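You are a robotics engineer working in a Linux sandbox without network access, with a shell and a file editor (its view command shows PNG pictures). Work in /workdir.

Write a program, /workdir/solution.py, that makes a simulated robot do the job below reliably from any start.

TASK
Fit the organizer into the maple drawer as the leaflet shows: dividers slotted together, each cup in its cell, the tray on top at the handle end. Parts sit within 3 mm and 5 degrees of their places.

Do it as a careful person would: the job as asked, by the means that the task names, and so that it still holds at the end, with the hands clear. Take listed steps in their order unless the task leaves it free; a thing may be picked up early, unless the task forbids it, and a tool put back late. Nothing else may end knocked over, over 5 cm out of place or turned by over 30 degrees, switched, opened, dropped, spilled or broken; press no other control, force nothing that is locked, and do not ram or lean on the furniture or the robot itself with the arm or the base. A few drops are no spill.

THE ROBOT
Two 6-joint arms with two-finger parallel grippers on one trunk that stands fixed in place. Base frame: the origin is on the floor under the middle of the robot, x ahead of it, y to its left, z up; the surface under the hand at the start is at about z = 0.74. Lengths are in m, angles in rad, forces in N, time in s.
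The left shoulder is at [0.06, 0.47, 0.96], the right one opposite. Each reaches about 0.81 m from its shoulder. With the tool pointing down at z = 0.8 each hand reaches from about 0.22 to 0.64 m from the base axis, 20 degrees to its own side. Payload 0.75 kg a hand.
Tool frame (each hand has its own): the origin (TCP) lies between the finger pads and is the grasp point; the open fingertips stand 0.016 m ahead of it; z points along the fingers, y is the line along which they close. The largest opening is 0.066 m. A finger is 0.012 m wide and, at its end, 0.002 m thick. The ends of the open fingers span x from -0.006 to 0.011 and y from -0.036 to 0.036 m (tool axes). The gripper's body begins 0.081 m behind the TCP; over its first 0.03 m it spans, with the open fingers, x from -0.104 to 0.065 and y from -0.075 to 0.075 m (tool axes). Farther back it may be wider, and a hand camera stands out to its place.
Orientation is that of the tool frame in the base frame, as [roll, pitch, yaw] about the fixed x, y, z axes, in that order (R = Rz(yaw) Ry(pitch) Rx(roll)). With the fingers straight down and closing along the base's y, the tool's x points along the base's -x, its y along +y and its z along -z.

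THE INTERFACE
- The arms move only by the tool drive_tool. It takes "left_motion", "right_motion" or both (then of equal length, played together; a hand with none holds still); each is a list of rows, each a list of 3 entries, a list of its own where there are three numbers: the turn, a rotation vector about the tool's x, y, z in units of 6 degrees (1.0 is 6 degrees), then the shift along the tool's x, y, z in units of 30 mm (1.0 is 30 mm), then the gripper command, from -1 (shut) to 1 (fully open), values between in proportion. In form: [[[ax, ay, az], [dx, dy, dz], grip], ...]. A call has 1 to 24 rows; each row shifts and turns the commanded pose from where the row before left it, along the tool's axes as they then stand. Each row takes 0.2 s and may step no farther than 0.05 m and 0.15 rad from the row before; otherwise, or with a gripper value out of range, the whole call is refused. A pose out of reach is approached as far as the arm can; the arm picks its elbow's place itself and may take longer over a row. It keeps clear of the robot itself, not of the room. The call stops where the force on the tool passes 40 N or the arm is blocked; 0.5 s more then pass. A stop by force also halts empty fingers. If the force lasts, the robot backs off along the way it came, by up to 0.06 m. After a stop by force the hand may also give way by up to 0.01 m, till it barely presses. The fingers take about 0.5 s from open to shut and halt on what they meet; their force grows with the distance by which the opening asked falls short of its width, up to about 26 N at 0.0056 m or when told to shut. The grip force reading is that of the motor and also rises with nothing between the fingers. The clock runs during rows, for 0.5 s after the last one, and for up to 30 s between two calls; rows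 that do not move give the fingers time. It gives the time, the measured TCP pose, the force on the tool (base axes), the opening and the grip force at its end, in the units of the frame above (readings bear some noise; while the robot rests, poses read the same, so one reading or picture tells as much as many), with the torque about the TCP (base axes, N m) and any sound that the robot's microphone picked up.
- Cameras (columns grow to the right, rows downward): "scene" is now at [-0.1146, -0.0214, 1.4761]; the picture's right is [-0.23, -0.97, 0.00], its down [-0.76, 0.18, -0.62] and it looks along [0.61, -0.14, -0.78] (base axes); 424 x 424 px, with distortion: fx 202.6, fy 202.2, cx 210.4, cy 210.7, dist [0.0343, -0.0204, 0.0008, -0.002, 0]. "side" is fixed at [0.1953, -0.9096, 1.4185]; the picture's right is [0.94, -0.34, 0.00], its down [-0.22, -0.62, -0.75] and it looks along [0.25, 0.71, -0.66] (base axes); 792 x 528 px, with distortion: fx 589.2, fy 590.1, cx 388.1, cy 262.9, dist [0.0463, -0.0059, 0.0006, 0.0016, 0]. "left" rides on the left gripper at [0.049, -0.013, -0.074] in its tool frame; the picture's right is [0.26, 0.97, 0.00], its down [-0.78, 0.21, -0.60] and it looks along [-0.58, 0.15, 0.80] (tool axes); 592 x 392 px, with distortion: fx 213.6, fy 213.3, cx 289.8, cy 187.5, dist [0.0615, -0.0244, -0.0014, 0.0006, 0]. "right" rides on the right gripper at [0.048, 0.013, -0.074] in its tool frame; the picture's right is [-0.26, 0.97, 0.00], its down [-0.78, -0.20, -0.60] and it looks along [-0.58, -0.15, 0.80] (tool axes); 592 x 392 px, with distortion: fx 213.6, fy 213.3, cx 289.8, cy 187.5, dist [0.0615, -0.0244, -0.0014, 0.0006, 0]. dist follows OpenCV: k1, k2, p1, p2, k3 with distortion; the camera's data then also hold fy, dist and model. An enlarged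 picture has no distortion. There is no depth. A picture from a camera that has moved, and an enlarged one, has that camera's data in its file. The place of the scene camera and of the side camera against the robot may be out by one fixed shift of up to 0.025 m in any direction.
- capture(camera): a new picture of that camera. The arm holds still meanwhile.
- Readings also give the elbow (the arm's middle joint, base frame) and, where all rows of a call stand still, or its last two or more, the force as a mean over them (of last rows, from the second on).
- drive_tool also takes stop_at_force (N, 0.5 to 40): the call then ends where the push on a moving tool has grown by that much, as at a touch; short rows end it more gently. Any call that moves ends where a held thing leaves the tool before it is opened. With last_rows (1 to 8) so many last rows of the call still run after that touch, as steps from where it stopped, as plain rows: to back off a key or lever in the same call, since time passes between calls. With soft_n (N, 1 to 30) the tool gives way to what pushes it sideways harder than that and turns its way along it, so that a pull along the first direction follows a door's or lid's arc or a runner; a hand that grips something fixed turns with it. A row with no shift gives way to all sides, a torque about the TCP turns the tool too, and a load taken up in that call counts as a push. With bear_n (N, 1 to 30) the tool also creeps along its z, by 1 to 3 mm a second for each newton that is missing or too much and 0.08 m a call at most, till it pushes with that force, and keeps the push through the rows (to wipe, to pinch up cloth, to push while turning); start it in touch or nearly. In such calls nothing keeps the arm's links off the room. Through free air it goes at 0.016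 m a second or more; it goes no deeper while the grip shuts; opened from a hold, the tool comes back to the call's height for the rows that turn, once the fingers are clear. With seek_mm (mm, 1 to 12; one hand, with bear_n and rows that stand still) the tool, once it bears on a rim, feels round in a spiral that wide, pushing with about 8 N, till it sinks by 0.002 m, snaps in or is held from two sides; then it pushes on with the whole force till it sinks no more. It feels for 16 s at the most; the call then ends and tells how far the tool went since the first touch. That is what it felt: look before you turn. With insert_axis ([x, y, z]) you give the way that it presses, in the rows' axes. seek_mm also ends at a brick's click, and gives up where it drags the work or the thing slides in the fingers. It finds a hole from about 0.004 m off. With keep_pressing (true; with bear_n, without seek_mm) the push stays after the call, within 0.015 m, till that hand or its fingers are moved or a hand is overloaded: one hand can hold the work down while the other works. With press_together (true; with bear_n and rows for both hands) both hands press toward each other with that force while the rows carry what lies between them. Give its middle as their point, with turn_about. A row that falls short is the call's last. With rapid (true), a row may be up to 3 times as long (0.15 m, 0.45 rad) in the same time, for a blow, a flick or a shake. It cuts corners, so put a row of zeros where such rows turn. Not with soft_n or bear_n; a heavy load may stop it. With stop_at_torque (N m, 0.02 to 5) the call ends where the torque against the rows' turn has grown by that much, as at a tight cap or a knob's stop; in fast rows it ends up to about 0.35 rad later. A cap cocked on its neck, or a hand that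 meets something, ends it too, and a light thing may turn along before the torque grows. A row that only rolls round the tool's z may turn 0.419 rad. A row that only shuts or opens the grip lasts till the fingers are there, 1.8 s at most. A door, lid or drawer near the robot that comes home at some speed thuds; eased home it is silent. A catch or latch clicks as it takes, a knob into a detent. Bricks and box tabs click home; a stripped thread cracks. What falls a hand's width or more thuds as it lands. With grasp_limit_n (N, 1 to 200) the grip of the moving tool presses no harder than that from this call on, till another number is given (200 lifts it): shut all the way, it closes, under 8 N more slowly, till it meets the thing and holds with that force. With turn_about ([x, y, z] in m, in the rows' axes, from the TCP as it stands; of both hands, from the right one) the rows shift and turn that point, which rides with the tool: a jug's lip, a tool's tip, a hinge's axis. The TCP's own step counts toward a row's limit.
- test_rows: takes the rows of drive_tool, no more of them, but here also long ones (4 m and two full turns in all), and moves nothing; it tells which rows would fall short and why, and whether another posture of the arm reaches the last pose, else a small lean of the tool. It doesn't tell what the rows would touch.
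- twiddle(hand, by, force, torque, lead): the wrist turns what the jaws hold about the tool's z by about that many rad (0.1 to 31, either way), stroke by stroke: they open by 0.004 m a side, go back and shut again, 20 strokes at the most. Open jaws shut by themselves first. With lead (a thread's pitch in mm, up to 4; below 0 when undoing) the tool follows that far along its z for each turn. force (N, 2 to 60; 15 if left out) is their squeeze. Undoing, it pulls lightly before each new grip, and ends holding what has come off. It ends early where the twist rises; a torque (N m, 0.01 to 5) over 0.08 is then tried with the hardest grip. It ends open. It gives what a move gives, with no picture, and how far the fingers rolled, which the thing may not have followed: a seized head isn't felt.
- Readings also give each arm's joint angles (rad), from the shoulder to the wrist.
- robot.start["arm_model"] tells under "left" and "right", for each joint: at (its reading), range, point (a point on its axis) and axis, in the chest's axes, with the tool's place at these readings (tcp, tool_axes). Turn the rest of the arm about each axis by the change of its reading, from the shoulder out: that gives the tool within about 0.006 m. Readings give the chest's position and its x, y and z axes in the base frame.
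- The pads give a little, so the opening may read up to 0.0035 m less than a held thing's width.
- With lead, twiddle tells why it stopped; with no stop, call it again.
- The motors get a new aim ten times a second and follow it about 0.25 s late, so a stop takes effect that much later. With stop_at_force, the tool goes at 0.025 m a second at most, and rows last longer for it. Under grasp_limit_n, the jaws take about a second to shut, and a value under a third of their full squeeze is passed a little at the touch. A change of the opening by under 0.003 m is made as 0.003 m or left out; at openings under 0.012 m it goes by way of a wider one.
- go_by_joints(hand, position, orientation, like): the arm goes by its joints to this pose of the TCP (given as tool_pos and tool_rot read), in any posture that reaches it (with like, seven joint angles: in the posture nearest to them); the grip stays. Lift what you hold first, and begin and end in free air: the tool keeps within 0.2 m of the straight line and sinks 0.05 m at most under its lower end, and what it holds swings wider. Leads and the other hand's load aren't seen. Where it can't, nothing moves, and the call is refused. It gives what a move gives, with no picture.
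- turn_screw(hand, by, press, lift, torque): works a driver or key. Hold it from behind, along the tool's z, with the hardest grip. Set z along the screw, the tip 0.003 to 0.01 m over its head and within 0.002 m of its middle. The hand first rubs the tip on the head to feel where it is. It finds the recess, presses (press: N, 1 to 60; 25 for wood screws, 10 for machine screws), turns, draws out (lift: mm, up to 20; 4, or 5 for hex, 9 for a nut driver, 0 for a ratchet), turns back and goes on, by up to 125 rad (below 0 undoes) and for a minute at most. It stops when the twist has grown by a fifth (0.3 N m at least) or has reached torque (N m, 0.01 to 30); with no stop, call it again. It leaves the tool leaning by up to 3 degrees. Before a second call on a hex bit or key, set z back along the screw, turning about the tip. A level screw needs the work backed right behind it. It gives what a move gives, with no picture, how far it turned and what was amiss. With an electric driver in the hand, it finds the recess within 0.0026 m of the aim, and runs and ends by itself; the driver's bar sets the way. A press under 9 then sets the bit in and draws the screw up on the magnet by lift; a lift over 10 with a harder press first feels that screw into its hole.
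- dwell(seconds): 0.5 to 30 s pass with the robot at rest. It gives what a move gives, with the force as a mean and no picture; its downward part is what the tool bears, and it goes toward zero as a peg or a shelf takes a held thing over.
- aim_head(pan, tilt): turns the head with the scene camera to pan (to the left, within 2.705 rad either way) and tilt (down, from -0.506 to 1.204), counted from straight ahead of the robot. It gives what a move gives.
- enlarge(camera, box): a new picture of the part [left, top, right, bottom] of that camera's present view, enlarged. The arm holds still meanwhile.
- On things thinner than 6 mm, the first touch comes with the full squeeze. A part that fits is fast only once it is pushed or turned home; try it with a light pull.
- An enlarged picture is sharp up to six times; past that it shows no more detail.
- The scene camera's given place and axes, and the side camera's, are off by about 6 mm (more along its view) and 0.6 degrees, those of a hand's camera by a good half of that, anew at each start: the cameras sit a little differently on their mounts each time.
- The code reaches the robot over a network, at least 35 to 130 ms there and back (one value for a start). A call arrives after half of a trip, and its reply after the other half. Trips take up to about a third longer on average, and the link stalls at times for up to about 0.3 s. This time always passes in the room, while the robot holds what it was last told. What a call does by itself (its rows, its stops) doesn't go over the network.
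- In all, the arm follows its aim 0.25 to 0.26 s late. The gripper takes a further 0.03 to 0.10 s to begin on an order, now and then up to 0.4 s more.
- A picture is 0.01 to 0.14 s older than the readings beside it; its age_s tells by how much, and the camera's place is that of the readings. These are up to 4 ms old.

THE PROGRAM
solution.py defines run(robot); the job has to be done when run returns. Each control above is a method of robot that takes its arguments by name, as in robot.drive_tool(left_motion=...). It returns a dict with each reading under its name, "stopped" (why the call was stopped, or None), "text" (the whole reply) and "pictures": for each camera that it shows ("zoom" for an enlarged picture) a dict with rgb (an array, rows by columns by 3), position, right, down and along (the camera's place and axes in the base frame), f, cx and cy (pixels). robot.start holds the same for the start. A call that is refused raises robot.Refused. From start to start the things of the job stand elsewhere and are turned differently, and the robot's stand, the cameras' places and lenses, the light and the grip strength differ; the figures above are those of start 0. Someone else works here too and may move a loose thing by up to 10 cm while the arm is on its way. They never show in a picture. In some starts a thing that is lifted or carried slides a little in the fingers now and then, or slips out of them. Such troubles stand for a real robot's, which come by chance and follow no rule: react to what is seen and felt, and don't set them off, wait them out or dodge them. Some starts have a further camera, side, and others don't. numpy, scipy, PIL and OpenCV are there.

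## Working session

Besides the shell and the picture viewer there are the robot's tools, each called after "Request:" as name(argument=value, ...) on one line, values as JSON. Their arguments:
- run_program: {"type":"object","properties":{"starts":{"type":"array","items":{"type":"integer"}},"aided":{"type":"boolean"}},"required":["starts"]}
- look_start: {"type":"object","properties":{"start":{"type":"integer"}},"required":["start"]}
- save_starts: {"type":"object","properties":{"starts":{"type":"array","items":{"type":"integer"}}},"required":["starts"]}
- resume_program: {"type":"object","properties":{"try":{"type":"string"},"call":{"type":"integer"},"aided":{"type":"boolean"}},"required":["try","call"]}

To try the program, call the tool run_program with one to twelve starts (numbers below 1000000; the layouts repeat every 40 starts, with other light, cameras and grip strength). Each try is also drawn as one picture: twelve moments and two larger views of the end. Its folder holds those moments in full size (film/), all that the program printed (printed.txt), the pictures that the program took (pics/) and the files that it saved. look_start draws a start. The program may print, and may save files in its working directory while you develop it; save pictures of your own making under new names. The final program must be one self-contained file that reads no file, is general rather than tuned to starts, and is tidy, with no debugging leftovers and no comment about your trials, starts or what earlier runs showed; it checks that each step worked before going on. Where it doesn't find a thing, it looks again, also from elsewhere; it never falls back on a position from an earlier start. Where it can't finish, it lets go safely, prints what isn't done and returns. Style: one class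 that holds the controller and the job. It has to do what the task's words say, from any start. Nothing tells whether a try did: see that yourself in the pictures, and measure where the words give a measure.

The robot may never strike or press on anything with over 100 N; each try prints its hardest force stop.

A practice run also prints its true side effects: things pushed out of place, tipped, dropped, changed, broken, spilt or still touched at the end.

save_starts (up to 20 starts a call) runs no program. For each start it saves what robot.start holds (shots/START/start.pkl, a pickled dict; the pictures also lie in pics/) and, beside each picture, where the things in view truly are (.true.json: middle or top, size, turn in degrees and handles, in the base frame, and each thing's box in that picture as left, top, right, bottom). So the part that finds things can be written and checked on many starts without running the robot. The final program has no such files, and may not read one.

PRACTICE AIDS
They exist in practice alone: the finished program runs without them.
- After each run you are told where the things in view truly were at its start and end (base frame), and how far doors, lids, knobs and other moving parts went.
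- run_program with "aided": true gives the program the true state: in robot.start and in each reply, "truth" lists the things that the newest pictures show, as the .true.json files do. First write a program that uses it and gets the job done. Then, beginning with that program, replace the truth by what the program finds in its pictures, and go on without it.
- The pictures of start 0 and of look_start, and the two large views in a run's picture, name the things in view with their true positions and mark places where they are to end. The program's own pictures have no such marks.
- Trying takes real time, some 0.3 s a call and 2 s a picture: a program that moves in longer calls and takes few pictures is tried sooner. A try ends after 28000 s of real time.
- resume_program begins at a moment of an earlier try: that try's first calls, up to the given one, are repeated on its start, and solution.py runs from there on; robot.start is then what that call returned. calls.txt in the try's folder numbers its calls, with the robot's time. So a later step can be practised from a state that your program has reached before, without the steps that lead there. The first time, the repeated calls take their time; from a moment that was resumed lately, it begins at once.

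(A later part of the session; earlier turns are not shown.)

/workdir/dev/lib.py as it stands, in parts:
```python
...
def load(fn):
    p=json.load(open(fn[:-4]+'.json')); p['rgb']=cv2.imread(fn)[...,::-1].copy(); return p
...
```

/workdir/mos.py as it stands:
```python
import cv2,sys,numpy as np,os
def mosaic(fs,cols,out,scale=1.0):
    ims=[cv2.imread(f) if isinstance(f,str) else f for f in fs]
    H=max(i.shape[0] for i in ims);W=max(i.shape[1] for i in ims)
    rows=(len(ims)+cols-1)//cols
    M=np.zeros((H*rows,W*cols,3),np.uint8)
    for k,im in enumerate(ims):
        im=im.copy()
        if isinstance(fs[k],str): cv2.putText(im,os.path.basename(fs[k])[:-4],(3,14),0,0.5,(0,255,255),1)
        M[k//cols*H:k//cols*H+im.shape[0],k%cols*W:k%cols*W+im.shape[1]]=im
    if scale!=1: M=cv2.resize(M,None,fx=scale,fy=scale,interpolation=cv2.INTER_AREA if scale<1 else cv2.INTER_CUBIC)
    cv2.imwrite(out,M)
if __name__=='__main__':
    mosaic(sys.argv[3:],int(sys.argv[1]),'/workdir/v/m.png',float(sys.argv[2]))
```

```bash
cd /workdir/runs/011_start4 && cut -c1-230 dev.txt | head -150
```

```text
[1]     mv l n17 d204.8 err [-2.8 -1.6  1.4] q [ 12.5 -15.6   5.7  -9.7 -11.7   1.4] w 0.0659 F [4.9, -1.2, 3.1]
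[1]     travel left 5.6s [ 0.03 -0.45  2.11  0.86  1.19 -0.18]
[3]     mv r n27 d346.7 err [-3.4  2.2  1.4] q [  5.3 -20.9   7.9  -7.9  -5.4  -0.4] w 0.0659 F [5.7, -1.6, 2.5]
[3]     travel right 8.9s [-0.53 -0.33  2.01  0.84  1.6  -0.56]
[8] search drawer 9.2s [ 0.42 -0.03  0.74] [(np.float64(0.89), 234), (np.float64(0.77), 198), (np.float64(0.52), 112), (np.float64(0.53), 104)]
[8]   look scene 0.1s x1 drawer:0.89 n [387] inn [ 0.   0.  -0.1  0.1  0.5 -0. ] 
[8] search rack 9.3s [0.4  0.3  0.74] [(np.float64(0.81), 276), (np.float64(0.64), 217), (np.float64(0.82), 256), (np.float64(0.44), 124)]
[8]   look scene 0.2s x1 rack:0.82 fld:0.76 sld:0.68 fcd:0.81 scd:0.88 n [111  76  75  47  48] inn [-1.1 -1.1  0.3  0.1  0.1  0. ] 
[8] search blue cup 1.2s [ 0.52 -0.29  0.74] [(np.float64(0.94), 18), (np.float64(0.87), 17), (np.float64(0.64), 9), (np.float64(0.53), 9)]
[9]   look scene 0.1s x2 bc:0.96 n [70] inn [-3.9 -2.6 -1.3  1.7  0.7  3. ] 
[9] search white cup 1.8s [0.63 0.46 0.74] [(np.float64(0.47), 8), (np.float64(0.5), 6), (np.float64(0.21), 3), (np.float64(0.46), 4)]
[10]   look scene 0.1s x1 wc:0.25 n [56] inn [0. 0. 0. 0. 0. 0.] 
[10] search tray 3.2s [ 0.47 -0.43  0.74] [(np.float64(0.85), 49), (np.float64(0.46), 13), (np.float64(0.54), 17), (np.float64(0.76), 20)]
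[11]   look scene 0.3s x1 tray:0.76 n [213] inn [-0.2  0.2  2.7  1.2  0.1 -1.1] 
[11] CALIBRATE ['left'] t=13.6
[12]   look left 0.4s x2 drawer:0.86 n [96] inn [22.6 17.3 30.7  1.2 -2.4 -1.7] 
[13]     mv l n17 d121.9 err [ 1.3  0.4 -4.5] q [-3.2 11.9 -0.1  0.   2.3 -5.9] w 0.0659 F [-4.8, 3.0, -1.6]
[13]     travel left 6.5s [ 0.47 -0.24  2.05  0.72  0.89 -1.7 ]
[14]   look left 0.3s x2 drawer:0.79 n [111] inn [-14.4  -0.4  -5.7  -0.3   0.5  -0.3] 
[16]     mv l n24 d159.1 err [ 0.6  1.1 -4.9] q [-1.4  6.5  3.8 -3.2  0.9  5.2] w 0.0659 F [-12.4, 4.6, -5.4]
[16]     travel left 8.4s [ 0.37  0.64  0.78  0.67  1.7  -0.  ]
[17]   look left 0.2s x1 drawer:0.82 n [186] inn [ 6.6  0.5 -0.5  0.5 -0.4  0.3] 
[18]     mv l n21 d258.3 err [ 1.9 -0.5 -2.9] q [ -6.1  10.6 -10.4   9.7   4.9   0.8] w 0.0659 F [6.3, -11.6, 1.6]
[18]     travel left 5.8s [ 1.17  0.5   1.08 -0.26  1.33  2.  ]
[19]   look left 0.2s x1 drawer:0.88 n [210] inn [-3.3 -1.4 -6.2 -0.5  1.5 -0.5] 
[21]     mv l n23 d345.9 err [-5.  -1.6  2.7] q [ 13.9 -27.4  11.2 -10.7 -14.5   0.4] w 0.0659 F [4.6, -0.5, 2.5]
[21]     travel left 7.8s [ 0.03 -0.45  2.11  0.86  1.19 -0.18]
[21]   slack [ 17.  -5.   7. -49.  -8.  47.] mount [-2.7  4.8  3.7 -0.3  0.2 -0.1]
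[21] CALIBRATE ['right'] t=64.3
[22]   look right 0.2s x2 drawer:0.91 n [86] inn [ 32.5 -20.  -51.2  -2.   -4.4   1.2] 
[24]     mv r n24 d135.7 err [ 1.4 -0.5 -4.2] q [ 0.1 11.2  3.2 -0.6 -8.  -6.3] w 0.0659 F [1.6, -0.6, 2.8]
[24]     travel right 8.7s [-0.01 -0.35  2.22  0.77  1.16  1.7 ]
[25]   look right 0.3s x2 drawer:0.82 n [116] inn [-3.4  1.3 15.5  0.6  0.8 -0.9] 
[27]     mv r n20 d171.2 err [-0.  -1.2 -3.8] q [-2.6  7.5  1.4  0.2  4.2  4. ] w 0.0659 F [-10.9, -2.8, -2.5]
[27]     travel right 8.6s [0.16 0.42 1.18 0.61 1.61 0.  ]
[28]   look right 0.2s x1 drawer:0.85 n [168] inn [-5.2 -7.  -2.3 -0.2  0.2  0.3] 
[29]     mv r n12 d198.6 err [-0.6  0.6 -1.8] q [ 0.7  5.2 -3.3  2.2  4.   5.2] w 0.0659 F [-6.3, -6.4, -2.5]
[29]     travel right 3.8s [0.71 0.61 0.89 0.14 1.54 0.9 ]
[30]   look right 0.2s x1 drawer:0.75 n [314] inn [-0.9 -4.  -0.8 -0.4  0.2  0.1] 
[32]     mv r n30 d133.1 err [ 1.3 -0.8  3.1] q [-5.7 -5.6 -2.7  7.3  0.5 -3.3] w 0.0659 F [4.1, 7.0, 2.1]
[32]     travel right 10.9s [ 1.07  0.05  1.79 -0.34  0.88 -2.  ]
[33]   look right 0.2s x1 drawer:0.90 n [189] inn [ 0.5 -1.6 -0.1 -0.4  0.3 -0.2] 
[35]     mv r n30 d368.5 err [-3.4  2.5  2.3] q [  8.5 -20.5   2.7 -11.6  -2.9  11.6] w 0.0659 F [5.7, -2.4, 3.2]
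[35]     travel right 10.4s [-0.53 -0.33  2.01  0.84  1.6  -0.56]
[35]   slack [-28.   0.   2.  70.  27.  -2.] mount [-2.4  0.  -0.5 -0.3 -0.3 -0. ]
[35] PLAN first long divider 2.8s cost 0.3 {'left': 'tip [-10.   0.  17.] z [ 0.26  0.   -0.97] x [1.  0.  0.3] w 6'} 
[35] GRASP ['first long divider', 'left'] t=102.9
[36]     jaws left 0.026000000000000002 0.0259
[38]     mv l n23 d273.3 err [-0.5  2.1 -1.9] q [-3.1  6.9 -3.3 -1.1  9.6 13.3] w 0.0259 F [1.2, 0.5, 3.5]
[38]     travel left 9.3s [ 0.51  0.16  2.23 -0.23  0.56 -2.38]
[39]   look left 0.5s x1 fld:0.54 rack:0.81 sld:0.91 fcd:0.80 scd:0.88 n [92 47 47 76 65] inn [ 2.6  0.6  0.6 -0.3 -0.3 -0. ] 
[40]     mv l n3 d28.2 err [ 0.3 -0.1  0. ] q [-0.4  1.  -2.1  2.2  1.9  2.3] w 0.0259 F [-4.4, 1.7, 2.9]
[41]   look left 0.2s x1 fld:0.53 rack:0.73 sld:0.90 fcd:0.96 scd:0.87 n [114  56  49  80  71] inn [-0.   0.3  0.4  0.1 -0.1 -0. ] 
[42]     mv l n3 d29.7 err [ 0.4  0.4 -0.5] q [-1.8  3.3 -5.2  7.4  7.  -5.2] w 0.0259 F [-4.2, 3.0, 2.6]
[43]     jaws left 0.0 0.0054
[44]     mv l n10 d119.4 err [-1.7  0.4  1.8] q [  0.  -10.5   7.1   2.7  -1.3  -7.5] w 0.0054 F [-1.1, -0.7, -5.7]
[44] PUT ['first long divider'] t=124.3
[47]     mv l n48 d344.6 err [ 2.3  0.2 -6.5] q [ -3.   17.2 -11.4  -1.    1.5   3.9] w 0.0054 F [-9.1, 12.2, -1.8]
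[47]     travel left 22.6s [0.9  0.82 0.87 0.22 1.25 2.41]
[48]   look scene 0.3s x1 fld:0.94 drawer:0.79 n [104 381] inn [-0.6 -0.4 -0.1 -0.  -0.6 -0.6]  rel [ -1.1   2.1 112.4  -0.4  -0.3  -0.2] sd [0.21 0.49 0.61 0.44 0.35 0.29]
[49]   look right 0.2s x1 fld:0.96 drawer:0.93 n [ 49 340] inn [ 0.8  0.2 -0.8  0.2 -0.3  0.3]  rel [ -1.3   1.4 113.6  -0.2  -0.2  -0. ] sd [0.2  0.34 0.4  0.22 0.15 0.12]
[50]   look left 0.2s x1 fld:0.53 drawer:0.83 n [117 205] inn [ 0.5  0.2 -0.3 -0.2  0.3  0.1]  rel [ -1.    1.7 113.9  -0.3  -0.2  -0. ] sd [0.16 0.22 0.28 0.17 0.11 0.07]
[51]     mv l n4 d41.1 err [ 1.9  0.3 -1.6] q [ -2.3  11.4 -17.6  -3.   12.2  -3. ] w 0.0054 F [0.6, 0.0, 2.0]
[52]     mv l n1 d2.5 err [ 0.4  0.6 -4.1] q [-1.2 10.5 -7.2 -0.3  5.2  4. ] w 0.0054 F [9.6, -10.9, -2.7]
[53]     mv l n1 d4.2 err [-0.  -0.1 -2. ] q [-1.2  2.9  1.9  4.9 -3.9 -2.6] w 0.0054 F [6.5, -6.9, -3.0]
[54]   look scene 0.2s x1 fld:0.92 drawer:0.81 n [101 351] inn [ 0.3  0.2 -0.4 -0.  -0.   0. ]  rel [ 0.4 -0.1 70.6 -0.2 -0.2  0. ] sd [0.19 0.36 0.48 0.25 0.26 0.19]
[55]   look right 0.2s x1 fld:0.97 drawer:0.92 n [ 39 345] inn [-0.2  0.   0.   0.   0.1  0.1]  rel [ 0.3 -0.2 70.8 -0.2 -0.1  0.1] sd [0.18 0.28 0.37 0.18 0.15 0.1 ]
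[56]     mv l n2 d21.9 err [0.  0.4 2.9] q [-1.2 -8.5  7.2  2.8 -2.4 -6.3] w 0.0054 F [1.7, -0.5, 2.7]
[57]     mv l n1 d2.9 err [-1.   0.4  0. ] q [ 2.6 -2.6  4.  -6.  -0.2  7. ] w 0.0054 F [-8.5, 11.0, 0.2]
[58]     mv l n1 d1.0 err [ 0.3 -0.9  0.3] q [ 0.9  3.  -7.  -1.7  2.7 -2.4] w 0.0054 F [0.4, -0.7, 1.0]
[59]     mv l n1 d1.1 err [-1.9  0.5 -2.5] q [ 0.4 -1.2 11.4  6.6 -7.3  1.9] w 0.0054 F [10.1, -12.9, -3.4]
[60]     mv l n1 d3.1 err [-0.2  0.4 -0.1] q [ 0.7 -0.7  1.  -3.3  1.   0.3] w 0.0054 F [-6.9, 8.8, 1.1]
[61]   look scene 0.2s x1 fld:0.89 drawer:0.80 n [ 93 351] inn [ 0.  -0.  -0.3 -0.1  0.1 -0. ]  rel [-0.6 -0.2 48.5  0.   0.3 -0.1] sd [0.25 0.39 0.54 0.26 0.33 0.24]
[62]   look right 0.2s x1 fld:0.97 drawer:0.94 n [ 29 331] inn [ 0.  -0.1  0.1 -0.  -0.1 -0.1]  rel [-0.6 -0.3 48.6 -0.   0.2 -0.2] sd [0.25 0.34 0.48 0.2  0.18 0.12]
[63]     mv l n1 d0.5 err [ 0.  -0.4  0. ] q [ 0.2  1.8 -3.6  0.2  2.1  0.4] w 0.0054 F [7.5, -8.7, -2.0]
[64]     mv l n9 d49.2 err [ 0.7 -0.4  3.2] q [-1.2 -6.9  3.3  2.9 -1.8 -6.2] w 0.0054 F [0.9, -0.7, 2.9]
[65]   look scene 0.2s x1 fld:0.81 drawer:0.89 n [ 86 361] inn [-0.  -0.2 -0.9 -0.2 -0.3 -0. ]  rel [ 0.5  0.4  2.4 -0.1 -0.6 -0.2] sd [0.3  0.43 0.63 0.26 0.37 0.25]
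[66]   look right 0.2s x1 fld:0.92 drawer:0.94 n [ 12 307] inn [ 0.  -0.   0.1  0.  -0.1 -0.1]  rel [ 0.5  0.4  2.5 -0.  -0.7 -0.3] sd [0.3  0.4  0.58 0.26 0.31 0.19]
[67]     jaws left 0.026000000000000002 0.0262
[68]     mv l n6 d60.1 err [ 0.6  0.6 -0.2] q [ 0.2 -0.  -0.1 -5.4  0.2  2.2] w 0.0262 F [7.7, -11.0, -2.5]
[70]     mv l n26 d426.5 err [-5.7 -1.7  4.5] q [ 11.9 -34.4  14.5  -3.9 -16.9  -3.5] w 0.0262 F [6.2, -2.3, 3.6]
[70]     travel left 7.8s [ 0.03 -0.45  2.11  0.86  1.19 -0.18]
[71]   look scene 0.3s x1 fld:1.00 drawer:0.94 n [ 97 504] inn [ 0.5  0.1  0.2 -0.8 -0.3 -0.3]  rel [ 0.5  0.1  0.2 -0.8 -0.3 -0.3] sd [0.49 1.05 1.54 0.49 0.81 0.57]
[72]   look left 0.3s x1 fld:0.89 drawer:0.89 n [ 38 336] inn [ 0.3 -1.4  0.9 -0.6  0.3  0.5]  rel [ 0.2 -0.5  0.9 -1.1  0.2  0.1] sd [0.3  0.47 0.76 0.3  0.48 0.32]
[73]   look right 0.2s x1 fld:1.00 drawer:0.96 n [ 10 356] inn [ 0.  -0.3  0.5  0.1 -0.3 -0.2]  rel [ 0.3 -0.8  1.4 -1.  -0.1 -0.2] sd [0.29 0.33 0.54 0.3  0.32 0.17]
[73] PLAN second long divider 2.1s cost 1.3 {'left': 'tip [-10.   0.  17.] z [ 0.5   0.   -0.87] x [-0.9  0.  -0.5] w 6'} 
[73] GRASP ['second long divider', 'left'] t=166.3
[74]     jaws left 0.026000000000000002 0.0262
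[76]     mv l n28 d281.1 err [1.  2.9 1.8] q [-6.3 -5.8 -0.4  6.3  7.3  9.7] w 0.0262 F [1.5, -0.4, 3.2]
[76]     travel left 7.3s [ 0.49  0.07  2.5  -1.09  0.31  1.6 ]
[77]   look left 0.2s x1 sld:0.68 rack:0.84 fcd:0.68 scd:0.92 n [56 43 38 49] inn [ 0.   0.9  0.2  0.3  0.1 -0. ] 
[78]     mv l n3 d31.1 err [ 0.  -1.3  0.3] q [ 3.3 -0.2 -0.7 -1.5 -0.5  9.2] w 0.0262 F [-4.6, 1.8, 3.6]
[79]   look left 0.2s x1 sld:0.75 rack:0.78 scd:0.93 n [77 46  8 61] inn [-0.6 -0.2 -0.2  0.1  0.2 -0.1] 
[80]     mv l n3 d30.5 err [ 0.7 -0.1  0.2] q [-1.6  0.3 -1.4 -4.8 -1.7  2.9] w 0.0262 F [-4.2, 1.1, 3.8]
[81]     jaws left 0.0 0.0054
[82]     mv l n10 d117.8 err [-2.1  1.8  3.1] q [ -0.2 -16.2   7.5  -2.2   5.9   1.9] w 0.0054 F [-0.3, 0.7, -6.2]
[82] PUT ['second long divider'] t=185.9
[84]     mv l n30 d401.1 err [ 2.9  2.3 -8.9] q [ -7.1  23.  -16.6   3.4  10.   -9.5] w 0.0054 F [-12.8, 10.9, -1.2]
[84]     travel left 13.0s [ 0.76  0.91  0.76  0.45  1.13 -0.95]
[85]   look scene 0.2s x1 sld:0.75 drawer:0.81 n [ 92 358] inn [-1.7  0.4 -0.5 -0.3 -0.5 -0.4]  rel [ -4.2   2.9 109.5  -0.8  -0.   -0.6] sd [0.2  0.53 0.57 0.5  0.38 0.36]
[86]   look right 0.2s x1 sld:0.86 drawer:0.89 n [ 94 246] inn [0.1 0.  0.2 0.2 0.  0.1]  rel [ -4.2   3.  109.6  -0.6  -0.   -0.5] sd [0.19 0.19 0.22 0.26 0.09 0.06]
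[87]   look left 0.2s x1 sld:0.57 drawer:0.92 n [ 56 212] inn [ 0.9 -0.1  0.6  0.2  0.2  0.1]  rel [ -4.7   3.2 109.7  -0.5  -0.   -0.5] sd [0.17 0.15 0.17 0.2  0.09 0.06]
[88]     mv l n4 d37.3 err [ 0.5  1.  -5. ] q [-2.   6.3  4.1  3.2 -5.8 -9.6] w 0.0054 F [2.2, -1.3, 2.1]
[89]     mv l n1 d5.0 err [-1.1  0.9 -4.3] q [-0.5  7.  -0.9  0.9  5.   0.5] w 0.0054 F [-0.2, 1.0, -5.5]
[90]     mv l n1 d4.6 err [ 0.7  0.4 -1.8] q [-0.   0.4  4.9 -2.8 -7.8  2.1] w 0.0054 F [12.9, -12.8, -3.1]
[91]     mv l n1 d2.0 err [ 0.1 -0.   1. ] q [ 0.1 -0.9 -1.8 -1.7  2.   1.2] w 0.0054 F [-4.2, 3.8, -2.7]
[92]   look scene 0.2s x1 sld:0.88 drawer:0.80 n [ 93 358] inn [ 0.   0.1 -0.4 -0.1  0.2  0.1]  rel [ 0.1  0.2 73.6 -0.   0.2  0.1] sd [0.19 0.36 0.42 0.27 0.25 0.21]
[93]   look right 0.1s x1 sld:0.90 drawer:0.89 n [ 90 257] inn [ 0.  -0.2  0.4 -0.1 -0.3 -0.2]  rel [ 0.   0.  73.9 -0.1 -0.  -0.1] sd [0.18 0.21 0.26 0.2  0.12 0.09]
[94]     mv l n3 d25.0 err [0.7 0.1 3. ] q [ -2.2  -2.   -4.9   3.9   6.6 -11.1] w 0.0054 F [0.3, -0.1, 3.8]
[95]     mv l n1 d3.1 err [ 1.4 -0.   2.6] q [-1.5 -5.6  4.2  2.3 -6.2  3.5] w 0.0054 F [6.7, -3.0, 8.2]
[96]     mv l n1 d2.9 err [ 1.2 -0.1  2.7] q [ -1.4   0.9 -10.8  -1.8   9.1   2.3] w 0.0054 F [-10.1, 12.2, 3.8]
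[97]     mv l n1 d2.9 err [ 1.3 -0.1  2.7] q [-1.1 -2.4 -3.7 -1.1  1.5 -1.9] w 0.0054 F [9.6, -6.6, 3.2]
[98]     mv l n1 d3.0 err [ 1.5 -0.2  2.6] q [-1.3 -2.6 -2.5 -0.5 -0.9  7.5] w 0.0054 F [-2.1, 6.9, 8.4]
[99]     mv l n1 d3.0 err [ 1.6 -0.2  2.6] q [-1.  -3.3 -1.2 -1.5 -2.9  3.8] w 0.0054 F [-3.3, 6.7, 7.0]
[100]   look scene 0.4s x2 sld:0.89 drawer:0.82 n [ 92 401] inn [ 1.7  0.4  0.1 -0.3 -3.4 -0.2]  rel [ 2.1  2.1 51.8  0.  -3.6  0.1] sd [0.18 0.36 0.44 0.27 0.26 0.21]
[101]   look right 0.2s x1 sld:0.84 drawer:0.88 n [ 87 238] inn [ 0.2 -0.7  0.7 -0.  -0.8 -0.6]  rel [ 2.1  1.4 52.4 -0.  -4.4 -0.5] sd [0.17 0.2  0.24 0.2  0.12 0.09]
[102]     mv l n2 d3.9 err [ 1.6 -0.8  2.2] q [-2.2  2.  -9.1  4.6  2.  -3. ] w 0.0054 F [-7.3, 9.0, 6.9]
[103]     mv l n1 d2.8 err [ 1.4 -0.7  2.1] q [-0.   0.2 -6.5 -3.  -0.3  1.3] w 0.0054 F [11.1, -8.5, 2.7]
[104]     mv l n1 d2.6 err [-3.2 -0.4 -1.6] q [  3.3  -2.5   9.5   2.6  -1.  -11.6] w 0.0054 F [-1.5, 1.7, 2.6]
[105]     mv l n1 d3.5 err [-3.3 -0.2 -7.6] q [ 4.2  8.8  5.7 -0.6 -3.7 -2.6] w 0.0054 F [-10.1, 8.2, 1.4]
[106]     mv l n1 d8.2 err [-3.2 -0.4 -7.4] q [ 4.4  8.1  6.8 -0.5 -5.7  3.8] w 0.0054 F [5.6, -4.8, -5.1]
[107]     mv l n1 d8.0 err [-2.2 -0.5 -2.4] q [  2.9   8.8 -11.8  -3.2  13.8   5.2] w 0.0054 F [-0.6, -1.4, -4.0]
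[108]     mv l n1 d3.2 err [-1.2 -0.5 -2.5] q [ 1.   4.2 -0.1  2.9 -0.4 -3.6] w 0.0054 F [11.6, -12.9, -2.9]
[109]     mv l n1 d2.8 err [-0.3 -0.3 -0.5] q [ 0.9 -3.7  9.5  0.9 -9.7 -0.5] w 0.0054 F [13.1, -13.4, -4.0]
[110]     mv l n1 d0.6 err [-0.7  0.   2. ] q [ 0.6 -5.4  3.8 -0.   1.2  3. ] w 0.0054 F [-8.0, 7.4, 0.7]
[111]     mv l n1 d2.1 err [ 1.2 -0.2  0.8] q [ -0.9   6.4 -16.   -3.3  10.3   2.4] w 0.0054 F [-12.0, 11.6, 1.7]
[112]     mv l n9 d49.9 err [ 1.6 -3.8 21.1] q [ -1.8 -33.8   3.8  15.6   7.  -11.8] w 0.0054 F [-3.6, 5.1, 16.1]
[113]   look scene 0.2s x1 sld:0.49 drawer:0.80 n [ 81 431] inn [-3.3  0.4  1.8  0.4 -0.2 -0. ]  rel [ 1.4  2.  23.   1.  -1.8 -0.4] sd [0.26 0.44 0.56 0.29 0.35 0.27]
[114]   look right 0.3s x2 sld:0.26 drawer:0.78 n [ 74 251] inn [ 0.2 -0.   0.1  0.  -0.  -0. ]  rel [ 1.4  2.  23.   1.  -1.8 -0.4] sd [0.26 0.44 0.56 0.29 0.35 0.27]
[115]     jaws left 0.026000000000000002 0.0262
[116]     mv l n5 d60.0 err [-0.4  1.7 -1.5] q [-0.8 -3.8 11.2 -1.4 -5.   0.4] w 0.0262 F [11.4, -10.9, -2.2]
[118]     mv l n25 d429.0 err [-7.  -1.7  4.9] q [ 12.4 -40.5  18.1  -4.2 -17.9   8.9] w 0.0262 F [5.1, -1.2, 3.2]
[118]     travel left 6.6s [ 0.03 -0.45  2.11  0.86  1.19 -0.18]
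[119]   look scene 0.4s x2 sld:0.28 drawer:0.91 n [ 82 496] inn [ 0.1  0.1 -0.   0.  -0.  -0. ]  rel [ 0.  0.  0. -0. -0.  0.] sd [2.  2.  2.  1.5 1.5 1.5]
[120]   look left 0.6s x2 sld:0.31 drawer:0.86 n [ 94 325] inn [ 1.5  0.   1.  -0.1 -0.3  0.1]  rel [ 0.  0.  0.  0.  0. -0.] sd [2.  2.  2.  1.5 1.5 1.5]
[121]   look right 0.6s x2 sld:0.36 drawer:0.93 n [ 97 349] inn [-0.   0.1 -0.1  0.  -0.  -0. ]  rel [ 0.  0.  0. -0. -0.  0.] sd [2.  2.  2.  1.5 1.5 1.5]
[121] PLAN first cross divider 6.1s cost 4.5 {'left': 'tip [-90.   0.  17.] z [ 0.42  0.   -0.91] x [0.9 0.  0.4] w 6', 'right': 'tip [ 0.  0. 17.] z [-0.17  0.   -0.98] x [-1.   0.   0.2] w 6'} [ 0.46 -0.05  0.91]
[121] GRASP ['first cross divider', 'left'] t=234.8
[122]     jaws left 0.026000000000000002 0.0262
[124]     mv l n23 d293.0 err [2.3 1.2 1. ] q [-12.4  -1.1  -7.1  21.8   4.1 -23.2] w 0.0262 F [0.9, -0.4, 3.2]
[124]     travel left 10.3s [ 1.01  0.17  2.3  -0.69  0.61 -1.49]
[125]   look left 0.2s x1 fcd:0.83 rack:0.88 scd:0.88 n [ 18 127  34] inn [ 2.   2.5 -0.8  0.2 -0.1 -0. ] 
[126]     mv l n3 d31.2 err [-0.7 -0.5  1.5] q [  1.   -4.6  -2.3  16.4   5.2 -11.4] w 0.0262 F [-3.1, 4.1, 2.0]
[127]   look left 0.2s x1 fcd:0.67 rack:0.82 scd:0.88 n [ 43 140  41] inn [ 0.3  0.4 -0.4 -0.1 -0.1 -0. ] 
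[128]     mv l n3 d31.9 err [ 2.1 -0.5  3.8] q [ -3.9 -10.5  -2.2   8.6   3.2  -9.4] w 0.0262 F [-1.7, 2.5, 7.4]
[129] REPLY drive_tool None | time_s: 257.1 left_tool_pos: [0.3269, 0.2372, 0.7757] left_tool_rot: [-3.121, -0.423, 0.084] left_contact_force: [-1.8, 3.0, 7.0] left_torque: [0.0, 0.71, -0.05] left_grip_width: 0.0262 left_gripper_f
[129]     mv l n1 d4.3 err [ 2.6 -0.1  3.5] q [-5.5 -9.5 -1.7  3.5  2.2 -5.8] w 0.0262 F [-1.8, 3.0, 7.0]
[130]     mv l n1 d4.4 err [ 2.7 -0.1  3.4] q [-5.6 -8.8 -2.2  3.2  2.1 -5.5] w 0.0262 F [-1.3, 3.6, 6.7]
[131]     mv l n1 d4.3 err [ 2.8 -0.2  3.4] q [-5.7 -8.5 -2.7  3.4  2.2 -5.9] w 0.0262 F [-1.7, 2.5, 6.8]
[132]     mv l n1 d4.4 err [ 3.2 -0.4  3.6] q [-6.1 -8.5 -3.5  2.   2.4 -6.1] w 0.0262 F [-1.0, 0.2, 5.1]
```

View /workdir/runs/011_start4/film.png

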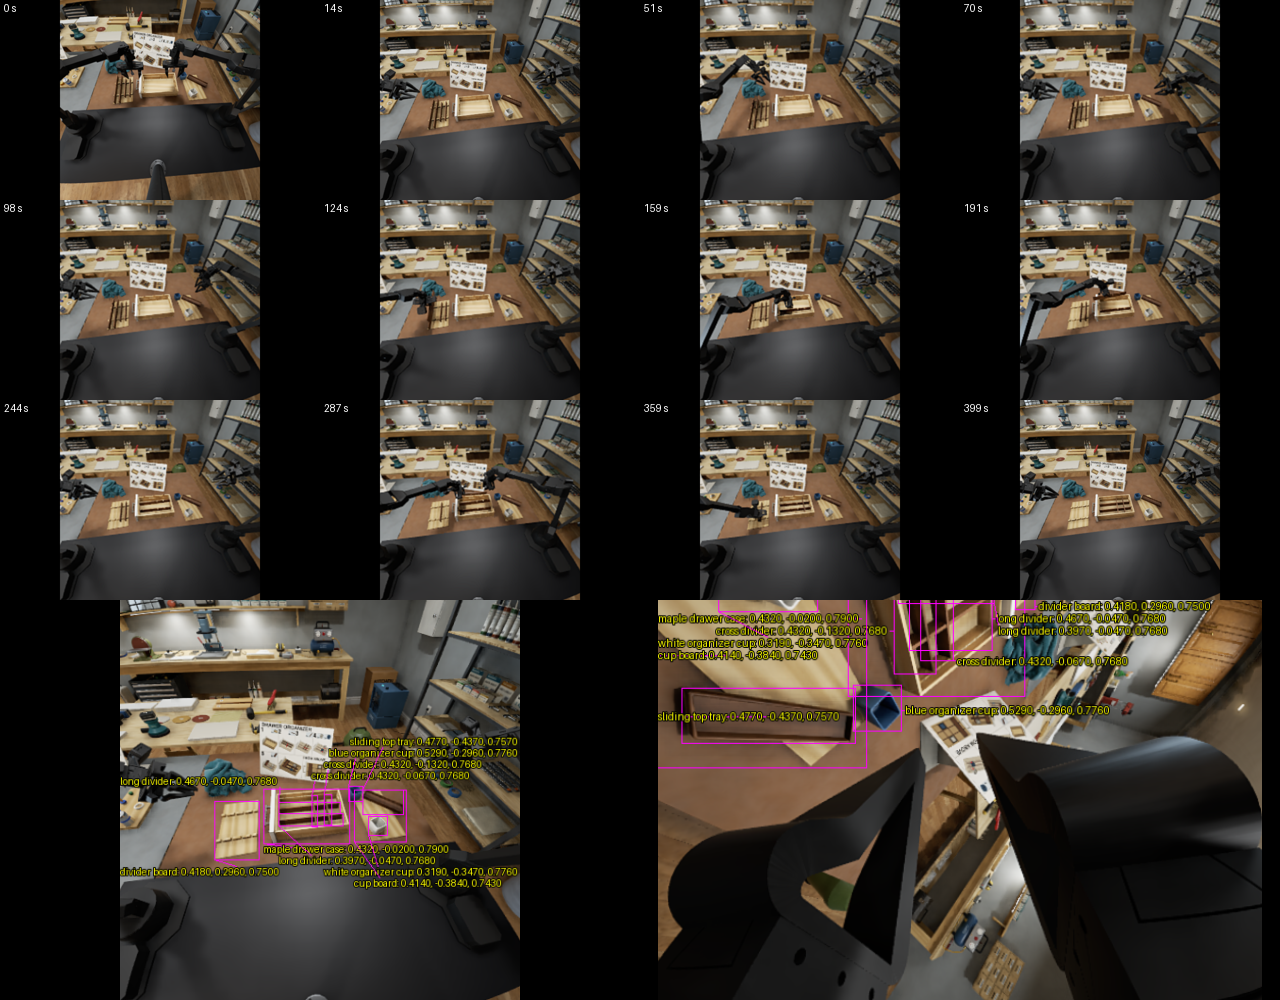

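```bash
cd /workdir/runs/011_start4 && cut -c1-190 dev.txt | sed -n '151,300p' | grep -v travel; python - <<'E'
import pickle
L=pickle.load(open('log.pkl','rb'))
print(L['log'][128][2]['text'])
E
cd /workdir; python mos.py 2 0.7 runs/011_start4/fit09[23]*.jpg runs/011_start4/fit10[01]*.jpg
```

```text
[133] REPLY drive_tool None | time_s: 261.4 left_tool_pos: [0.3275, 0.2368, 0.7757] left_tool_rot: [-3.121, -0.424, 0.083] left_contact_force: [0.1, 0.5, 6.1] left_torque: [0.08, 0.54, -0.05
[133]     mv l n1 d4.8 err [ 3.2 -0.4  3.5] q [-6.1 -8.1 -3.5  1.2  2.2 -5.4] w 0.0262 F [0.1, 0.5, 6.1]
[134]     jaws left 0.0 0.0051
[135]     mv l n10 d117.9 err [ 4.  -0.1  1.7] q [  0.1   2.6  -4.2 -26.   -0.3  29.1] w 0.0051 F [-0.2, -1.1, -4.8]
[135] HAND_OVER ['first cross divider'] t=265.9
[138]     mv l n40 d225.8 err [ 5.9  1.3 -4.9] q [ -5.   20.1 -19.7 -16.2   8.6  24.4] w 0.0051 F [-7.4, 7.0, -1.1]
[139]   look scene 0.1s x1 fcd:0.70 n [108] inn [-0.9  0.   1.  -0.3 -0.3 -0.1] 
[140]   look right 0.1s x1 fcd:0.76 n [178] inn [ 0.   0.   1.   0.2 -0.3 -0.1] 
[140] GRASP ['first cross divider', 'right'] t=279.9
[141]     jaws right 0.026000000000000002 0.0259
[143]     mv r n30 d414.6 err [-0.2 -0.1 -9.9] q [-1.6 19.3 -3.9  6.3  8.7 -7.5] w 0.0259 F [-6.3, -8.3, -2.7]
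[144]   look right 0.1s x1 fcd:0.77 n [79] inn [ 0.  -0.3 -0.1 -0.3  0.  -0.4] 
[145]     mv r n2 d21.8 err [-0.1  0.8 -2.4] q [ 2.   4.6  0.2 -3.4 -2.8  8.2] w 0.0259 F [-3.7, -4.3, 0.4]
[146]   look right 0.1s x1 fcd:0.81 n [103] inn [-0.  -0.2  0.2 -0.  -0.   0.1] 
[147]     mv r n3 d27.9 err [ 0.4 -1.3 -2.7] q [-3.4  5.7 -3.4  6.2  7.4 -4.6] w 0.0259 F [-8.4, -6.8, -0.2]
[148]     mv r n1 d3.0 err [-0.2 -0.3 -1.9] q [  0.1  -0.7   8.7  -2.  -10.4   3.3] w 0.0259 F [6.8, 6.3, -1.1]
[149]     jaws right 0.0 0.0054
[150]     jaws left 0.026000000000000002 0.0262
[151]     mv l n6 d60.0 err [ 0.9  0.5 -1.1] q [-0.8  3.8 -3.4 -3.9  3.5  5.3] w 0.0262 F [7.3, -7.1, -1.1]
[153]     mv l n26 d290.4 err [-2.5  0.7 -1.3] q [ -8.5 -16.1  25.1  20.3 -11.4  -5.2] w 0.0262 F [5.6, -0.8, 2.1]
[153] PUT ['first cross divider'] t=305.9
[154]     mv r n18 d86.2 err [-0.1 -0.  -0.1] q [ 0.2  3.5 -5.6 -0.2  6.7 -6.2] w 0.0054 F [-10.1, -8.4, 0.1]
[155]   look scene 0.2s x1 fcd:0.48 drawer:0.86 n [ 31 469] inn [ 0.3 -0.2  0.3 -0.3 -0.6 -0.3]  rel [  0.   -0.4 119.3  -0.5  -0.4  -0. ] sd [1.72 0.43 1.64 0.5  1.52 0.34]
[156]   look left 0.3s x1 fcd:0.70 drawer:0.78 n [ 50 319] inn [ 0.5 -0.7  0.6 -0.   0.7  0.2]  rel [ -0.1  -0.2 118.2  -0.3   0.3   0.1] sd [0.32 0.34 0.34 0.41 0.25 0.21]
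[157]   look right 0.3s x2 fcd:0.44 drawer:0.64 n [ 72 171] inn [-0.8 -0.1  0.6  0.1  0.2  0.1]  rel [ -0.1   0.2 118.2  -0.3   0.3   0.1] sd [0.31 0.33 0.33 0.4  0.25 0.21]
[158]     mv r n4 d45.2 err [ 0.2  0.5 -1.5] q [-0.6  1.5  2.4  2.8 -6.7 -0.8] w 0.0054 F [1.3, 3.3, 2.6]
[159]   look scene 0.2s x1 fcd:0.56 drawer:0.88 n [ 27 450] inn [-0.   0.1 -0.2 -0.1  0.   0. ]  rel [-0.   0.7 71.5  0.2  0.1 -0.1] sd [1.39 0.36 1.38 0.37 1.23 0.24]
[160]   look left 0.2s x1 fcd:0.65 drawer:0.81 n [ 48 259] inn [-0.1  0.   0.1  0.1  0.  -0. ]  rel [-0.1  0.7 71.5  0.4  0.1 -0.1] sd [0.28 0.31 0.35 0.33 0.27 0.18]
[161]     mv r n1 d1.6 err [-0.3 -1.  -1.6] q [-0.5  0.8  4.3 -1.6 -2.3 -1.8] w 0.0054 F [2.5, 0.8, -0.2]
[162]     mv r n1 d2.0 err [-0.   1.1  1.6] q [-0.5  0.8 -6.9  5.5  6.1 -0.9] w 0.0054 F [-1.8, -1.2, -0.5]
[163]     mv r n1 d1.9 err [2.7 0.1 1.1] q [-0.6  0.4 -5.4 -7.3 -2.9  2.1] w 0.0054 F [6.7, 6.6, 0.3]
[164]     mv r n1 d2.9 err [-1.3 -1.2  1.3] q [-0.3 -0.3 -3.2  0.9 13.8 -0.1] w 0.0054 F [3.1, 2.3, 0.1]
[165]     mv r n1 d2.2 err [1.  0.6 0.3] q [-0.4 -1.1  0.5  0.  -6.2 -0.6] w 0.0054 F [4.2, 3.7, 1.5]
[166]     mv r n1 d1.3 err [-0.1 -0.5 -0.2] q [-0.3 -1.   2.4 -0.8 -1.1 -1.6] w 0.0054 F [-4.7, -5.7, 1.2]
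[167]     mv r n2 d23.8 err [0.2 0.5 1.2] q [-0.2 -4.8  4.3  2.  -6.  -1.3] w 0.0054 F [1.0, 1.0, 2.1]
[168]   look scene 0.2s x1 fcd:0.60 drawer:0.89 n [ 25 434] inn [ 0.  -0.1  0.1 -0.2  0.1  0. ]  rel [ 0.3  0.6 50.4  0.1 -0.1  0. ] sd [1.49 0.34 1.41 0.34 0.96 0.23]
[169]   look left 0.2s x1 fcd:0.51 drawer:0.83 n [ 41 246] inn [ 1.2 -0.2 -0.7  0.3 -0.2 -0.1]  rel [ 1.4  0.4 49.6  0.4 -0.4 -0.1] sd [0.31 0.3  0.39 0.31 0.21 0.18]
[170]     mv r n1 d1.4 err [ 0.5 -0.5 -1.1] q [-1.3  4.7 -4.6 -0.4  3.6 -0.6] w 0.0054 F [-8.3, -7.7, -0.1]
[171]     mv r n1 d1.3 err [ 0.5 -0.5 -0.9] q [-0.7  5.4 -6.6 -1.9  6.1  0.4] w 0.0054 F [7.5, 4.3, 0.0]
[172]     mv r n1 d1.2 err [ 0.4 -0.1 -0.7] q [-0.3  1.4 -0.1 -0.9 -2.1  2.5] w 0.0054 F [10.4, 7.7, 0.3]
[173]     mv r n9 d48.3 err [ 0.1 -0.5  2.4] q [-0.5 -7.4  5.5 -0.8 -1.2  5.3] w 0.0054 F [0.0, -1.7, 2.7]
[174]   look scene 0.2s x1 fcd:0.60 drawer:0.88 n [ 15 405] inn [-0.  -0.   0.1 -0.   0.1  0. ]  rel [ 0.  -0.4  2.5  0.  -0.1 -0.3] sd [1.64 0.39 1.47 0.35 1.68 0.28]
[175]   look left 0.2s x1 fcd:0.62 drawer:0.83 n [ 29 245] inn [-0.1  0.3  0.4  0.2  0.2  0. ]  rel [-0.1 -0.2  2.8  0.2  0.2 -0.3] sd [1.57 0.35 0.47 0.32 0.38 0.27]
[176]     jaws right 0.026000000000000002 0.0262
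[177]     mv r n6 d60.1 err [-1.4  0.3 -0.6] q [1.8 0.2 1.8 0.9 1.3 1.1] w 0.0262 F [-0.4, -0.3, -4.8]
[179]     mv r n26 d439.9 err [-3.8  3.7  3.1] q [  8.7 -31.5  11.3  -5.8 -12.7   0.7] w 0.0262 F [5.8, -2.1, 2.5]
[180]   look scene 0.2s x1 fcd:0.83 drawer:0.95 n [ 36 487] inn [ 0.  -0.2  0.2  0.2 -0.  -0.2]  rel [ 0.  -0.2  0.2  0.2 -0.  -0.2] sd [2.   0.4  1.97 0.46 1.48 0.3 ]
[181]   look left 0.2s x1 fcd:0.93 drawer:0.90 n [ 46 317] inn [ 0.   0.1 -0.   0.1  0.2 -0. ]  rel [ 0.  -0.1  0.2  0.3  0.1 -0.2] sd [2.   0.24 0.3  0.37 0.32 0.2 ]
[182]   look right 0.3s x1 fcd:0.87 drawer:0.98 n [ 67 330] inn [ 0.7 -2.7 -1.9 -0.9  0.   0. ]  rel [-0.  -0.2  0.4 -0.2  0.3 -0.3] sd [2.   0.17 0.17 0.29 0.17 0.12]
[182] PLAN second cross divider 2.1s cost 2.9 {'left': 'tip [-50.   0.  17.] z [ 0.42  0.   -0.91] x [-0.9  0.  -0.4] w 6'} 
[182] GRASP ['second cross divider', 'left'] t=341.2
[183]     jaws left 0.026000000000000002 0.0262
[185]     mv l n23 d270.7 err [-0.5 -0.1  0.1] q [ -2.7  -1.5  -0.9  17.5  -0.5 -30.1] w 0.0262 F [-0.1, 0.5, 2.8]
[186]   look left 0.1s x1 scd:0.53 rack:0.81 n [ 36 178] inn [-0.   1.2  0.3  0.6 -0.2  0.3] 
[187]     mv l n3 d30.4 err [-0.8 -2.8  0.2] q [  1.9  -2.2   1.7   5.1 -12.5 -12.4] w 0.0262 F [-4.1, 2.7, 2.9]
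[188]     mv l n1 d2.9 err [-1.1 -0.4 -0.2] q [ 3.7  0.4 -0.3  4.9  4.   0.8] w 0.0262 F [-4.2, 3.0, 2.7]
[189]   look left 0.1s x1 scd:0.77 rack:0.74 n [ 74 202] inn [ 0.3  0.4  0.4  0.1 -0.1 -0. ] 
[190]     mv l n3 d30.4 err [-0.7 -2.3  0.7] q [  3.6  -1.4  -5.1  28.3   2.2 -31.4] w 0.0262 F [-4.3, 2.6, 2.6]
[191]     mv l n1 d2.4 err [-0.1 -1.  -0.1] q [-0.6 -0.5  0.8 -0.5 -7.  -0.8] w 0.0262 F [0.2, -2.0, 0.7]
[192]     jaws left 0.0 0.0054
[193]     mv l n10 d118.1 err [1.7 1.8 0.4] q [  1.7  -0.9   4.8 -29.4  -3.5  25.4] w 0.0054 F [-2.0, -1.2, -5.1]
[193] PUT ['second cross divider'] t=362.0
[195]     mv l n31 d340.5 err [ 9.3  2.1 -4.3] q [  -3.5   66.5 -109.   -36.1   58.8    8.9] w 0.0054 F [-5.7, 14.9, -0.7]
[196]   look scene 0.2s x2 scd:0.42 drawer:0.86 n [ 12 244] inn [ 0. -0.  0.  0.  0.  0.]  rel [ 10.1   4.8 116.6   1.2  -1.6   2.1] sd [2.   1.05 2.93 1.   2.51 0.83]
[197]   look right 0.4s x1 scd:0.74 drawer:0.96 n [ 78 282] inn [-1.7  0.4  0.9 -0.   1.   0.2]  rel [  8.3   5.  117.5   1.2  -0.6   2.3] sd [0.41 0.55 0.42 0.47 0.29 0.29]
[198]   look left 0.2s x2 scd:0.42 drawer:0.93 n [ 65 250] inn [ 0.7 -0.   0.8  0.1 -0.5 -0.1]  rel [  8.    4.7 117.8   1.2  -0.5   2.4] sd [0.39 0.49 0.38 0.47 0.28 0.29]
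[199]     mv l n4 d44.7 err [ 6.5  1.2 -5.1] q [ -4.7  38.9 -56.5 -16.4  30.8   2.1] w 0.0054 F [9.0, -18.1, -1.7]
[200]     mv l n1 d8.6 err [ 3.8 -0.5 -1.9] q [ -1.6  15.  -19.9 -12.5   3.   -1.2] w 0.0054 F [8.3, -17.8, -1.3]
[201]     mv l n1 d4.3 err [ 1.5  0.5 -2.6] q [ -1.3  15.8 -22.2  -2.5  14.6  -2.8] w 0.0054 F [2.4, -4.4, -3.9]
[202]     mv l n1 d3.0 err [ 0.6 -0.1 -1.3] q [ -0.7  13.8 -23.4   1.5  16.3   1. ] w 0.0054 F [5.8, -12.4, -3.8]
[203]     mv l n1 d1.4 err [ 1.3 -1.6  2.6] q [ -0.9   5.1 -18.2   1.2   7.1  -5.9] w 0.0054 F [7.7, -17.1, -1.4]
[204]     mv l n1 d3.3 err [ 1.1 -0.5  1.1] q [-0.7 -4.2  6.  -3.  -9.   5.2] w 0.0054 F [8.9, -17.9, -2.2]
[205]   look scene 0.3s x2 scd:0.18 drawer:0.88 n [ 11 281] inn [-0. -0.  0. -0.  0.  0.]  rel [ 1.2 -0.6 74.4 -0.4 -0.3  0.1] sd [1.69 0.65 2.38 0.53 2.03 0.39]
[206]   look right 0.2s x1 scd:0.80 drawer:0.97 n [ 80 293] inn [-0.6  0.1 -0.   0.   0.4  0. ]  rel [ 0.6 -0.5 74.4 -0.4  0.1  0.1] sd [0.35 0.54 0.43 0.37 0.3  0.26]
[207]     mv l n1 d1.7 err [-0.  -0.4  0.7] q [-0.5 -4.5  6.3  2.  -6.5  3. ] w 0.0054 F [3.3, -4.7, 0.5]
[208]     mv l n3 d24.7 err [ 0.  -0.7  4.5] q [ -0.9 -13.2  11.    3.7  -8.1   0.8] w 0.0054 F [0.0, -2.1, 2.9]
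[209]     mv l n1 d4.5 err [0.2 0.7 1. ] q [-1.1 -4.4  5.2  1.1 -0.6 -2.2] w 0.0054 F [-6.1, 15.1, 0.6]
[210]   look scene 0.1s x1 drawer:0.87 n [  7 315] inn [-0.2 -0.3 -0.  -0.1  0.5  0.2]  rel [-0.   0.5 49.9 -0.1  0.6  0.2] sd [1.64 0.47 2.33 0.42 2.   0.31]
[211]   look right 0.2s x1 scd:0.84 drawer:0.97 n [ 73 305] inn [ 0.1 -0.2 -0.2 -0.  -0.6 -0.1]  rel [ 0.1  0.3 49.7 -0.1 -0.   0.1] sd [0.31 0.37 0.35 0.33 0.29 0.23]
[212]     mv l n9 d49.6 err [-0.2 -0.6  2.8] q [ 2.3 -2.1 -4.1 -4.8  6.4  1.5] w 0.0054 F [-6.0, 13.3, 2.2]
[213]   look scene 0.2s x1 drawer:0.87 n [  1 356] inn [ 0.   0.  -0.  -0.  -0.1 -0. ]  rel [ 0.  -0.4  3.2  0.  -0.4 -0. ] sd [1.64 0.49 2.33 0.39 2.02 0.32]
[214]   look right 0.2s x1 scd:0.95 drawer:0.96 n [ 55 307] inn [-0.2 -0.2 -1.2 -0.2  0.9 -0. ]  rel [-0.1 -0.6  2.  -0.1  0.4 -0.1] sd [1.55 0.47 0.49 0.32 0.37 0.31]
[215]     jaws left 0.026000000000000002 0.0262
[216]     mv l n6 d60.0 err [-0.1  1.6 -2.5] q [-0.5 -0.5  9.3 -1.5 -4.   8.1] w 0.0262 F [6.0, -14.9, -2.7]
[218]     mv l n27 d466.0 err [-8.9 -1.5 -6.1] q [  8.8 -38.2  52.9   9.7 -31.   16.2] w 0.0262 F [4.7, -1.7, 2.8]
[219]   look scene 0.1s x1 scd:0.79 drawer:0.94 n [ 28 486] inn [-1.3 -0.1 -1.1  0.4  0.7 -0.1]  rel [-1.3 -0.1 -1.1  0.4  0.7 -0.1] sd [1.54 0.45 1.64 0.69 1.33 0.2 ]
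[220]   look left 0.2s x1 scd:0.95 drawer:0.91 n [ 60 317] inn [-1.9 -0.8  3.2  0.  -0.5  0.1]  rel [-3.2  0.2  0.4  0.6  0.2 -0. ] sd [0.29 0.31 0.28 0.43 0.28 0.17]
[221]   look right 0.1s x1 scd:0.93 drawer:0.98 n [ 57 331] inn [ 0.   0.2  0.4 -0.2  0.   0. ]  rel [-3.1  0.3  0.8  0.4  0.2 -0. ] sd [0.16 0.19 0.17 0.31 0.17 0.11]
[221] Traceback (most recent call last):
  File "solution.py", line 1208, in run
    try: f.work()
         ~~~~~~^^
  File "solution.py", line 1118, in work
    self.install(name)
    ~~~~~~~~~~~~^^^^^^
  File "solution.py", line 1097, in install
    plan = self.plan(name)
  File "solution.py", line 1149, in new
    r = old(self, *a, **k)
  File "solution.py", line 1020, in plan
    raise RuntimeError("no way to carry it")
RuntimeError: no way to carry it

time_s: 257.1
left_tool_pos: [0.3269, 0.2372, 0.7757]
left_tool_rot: [-3.121, -0.423, 0.084]
left_contact_force: [-1.8, 3.0, 7.0]
left_torque: [0.0, 0.71, -0.05]
left_grip_width: 0.0262
left_gripper_force: 0.2
left_joint angles: [0.92, 0.358, 0.0, 2.276, -0.932, 0.463, -1.297]
left_elbow: [0.1571, 0.3418, 1.22]
left hand out of reach, approached as far as the arm can: row 1 (row 1: the arm would meet the robot's body; short by 0.009 m and 0.017 rad)
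right_tool_pos: [0.3352, -0.457, 1.1022]
right_tool_rot: [2.342, 0.304, 3.012]
right_contact_force: [1.6, -0.5, -0.3]
right_torque: [-0.01, -0.01, 0.02]
right_grip_width: 0.0659
right_gripper_force: 0.1
right_joint angles: [-0.522, -0.363, 0.0, 2.021, 0.836, 1.593, -0.552]
right_elbow: [0.016, -0.4449, 1.262]
left joints allow a turn about the tool's z of: [0.0, -4.363]
chest position: [-0.0001, -0.0, 0.9599]
chest axes: [[1.0, 0.0, 0.0], [0.0, 1.0, 0.0], [0.0, 0.0, 1.0]]
head pan, tilt: [-0.119, 0.852]
```

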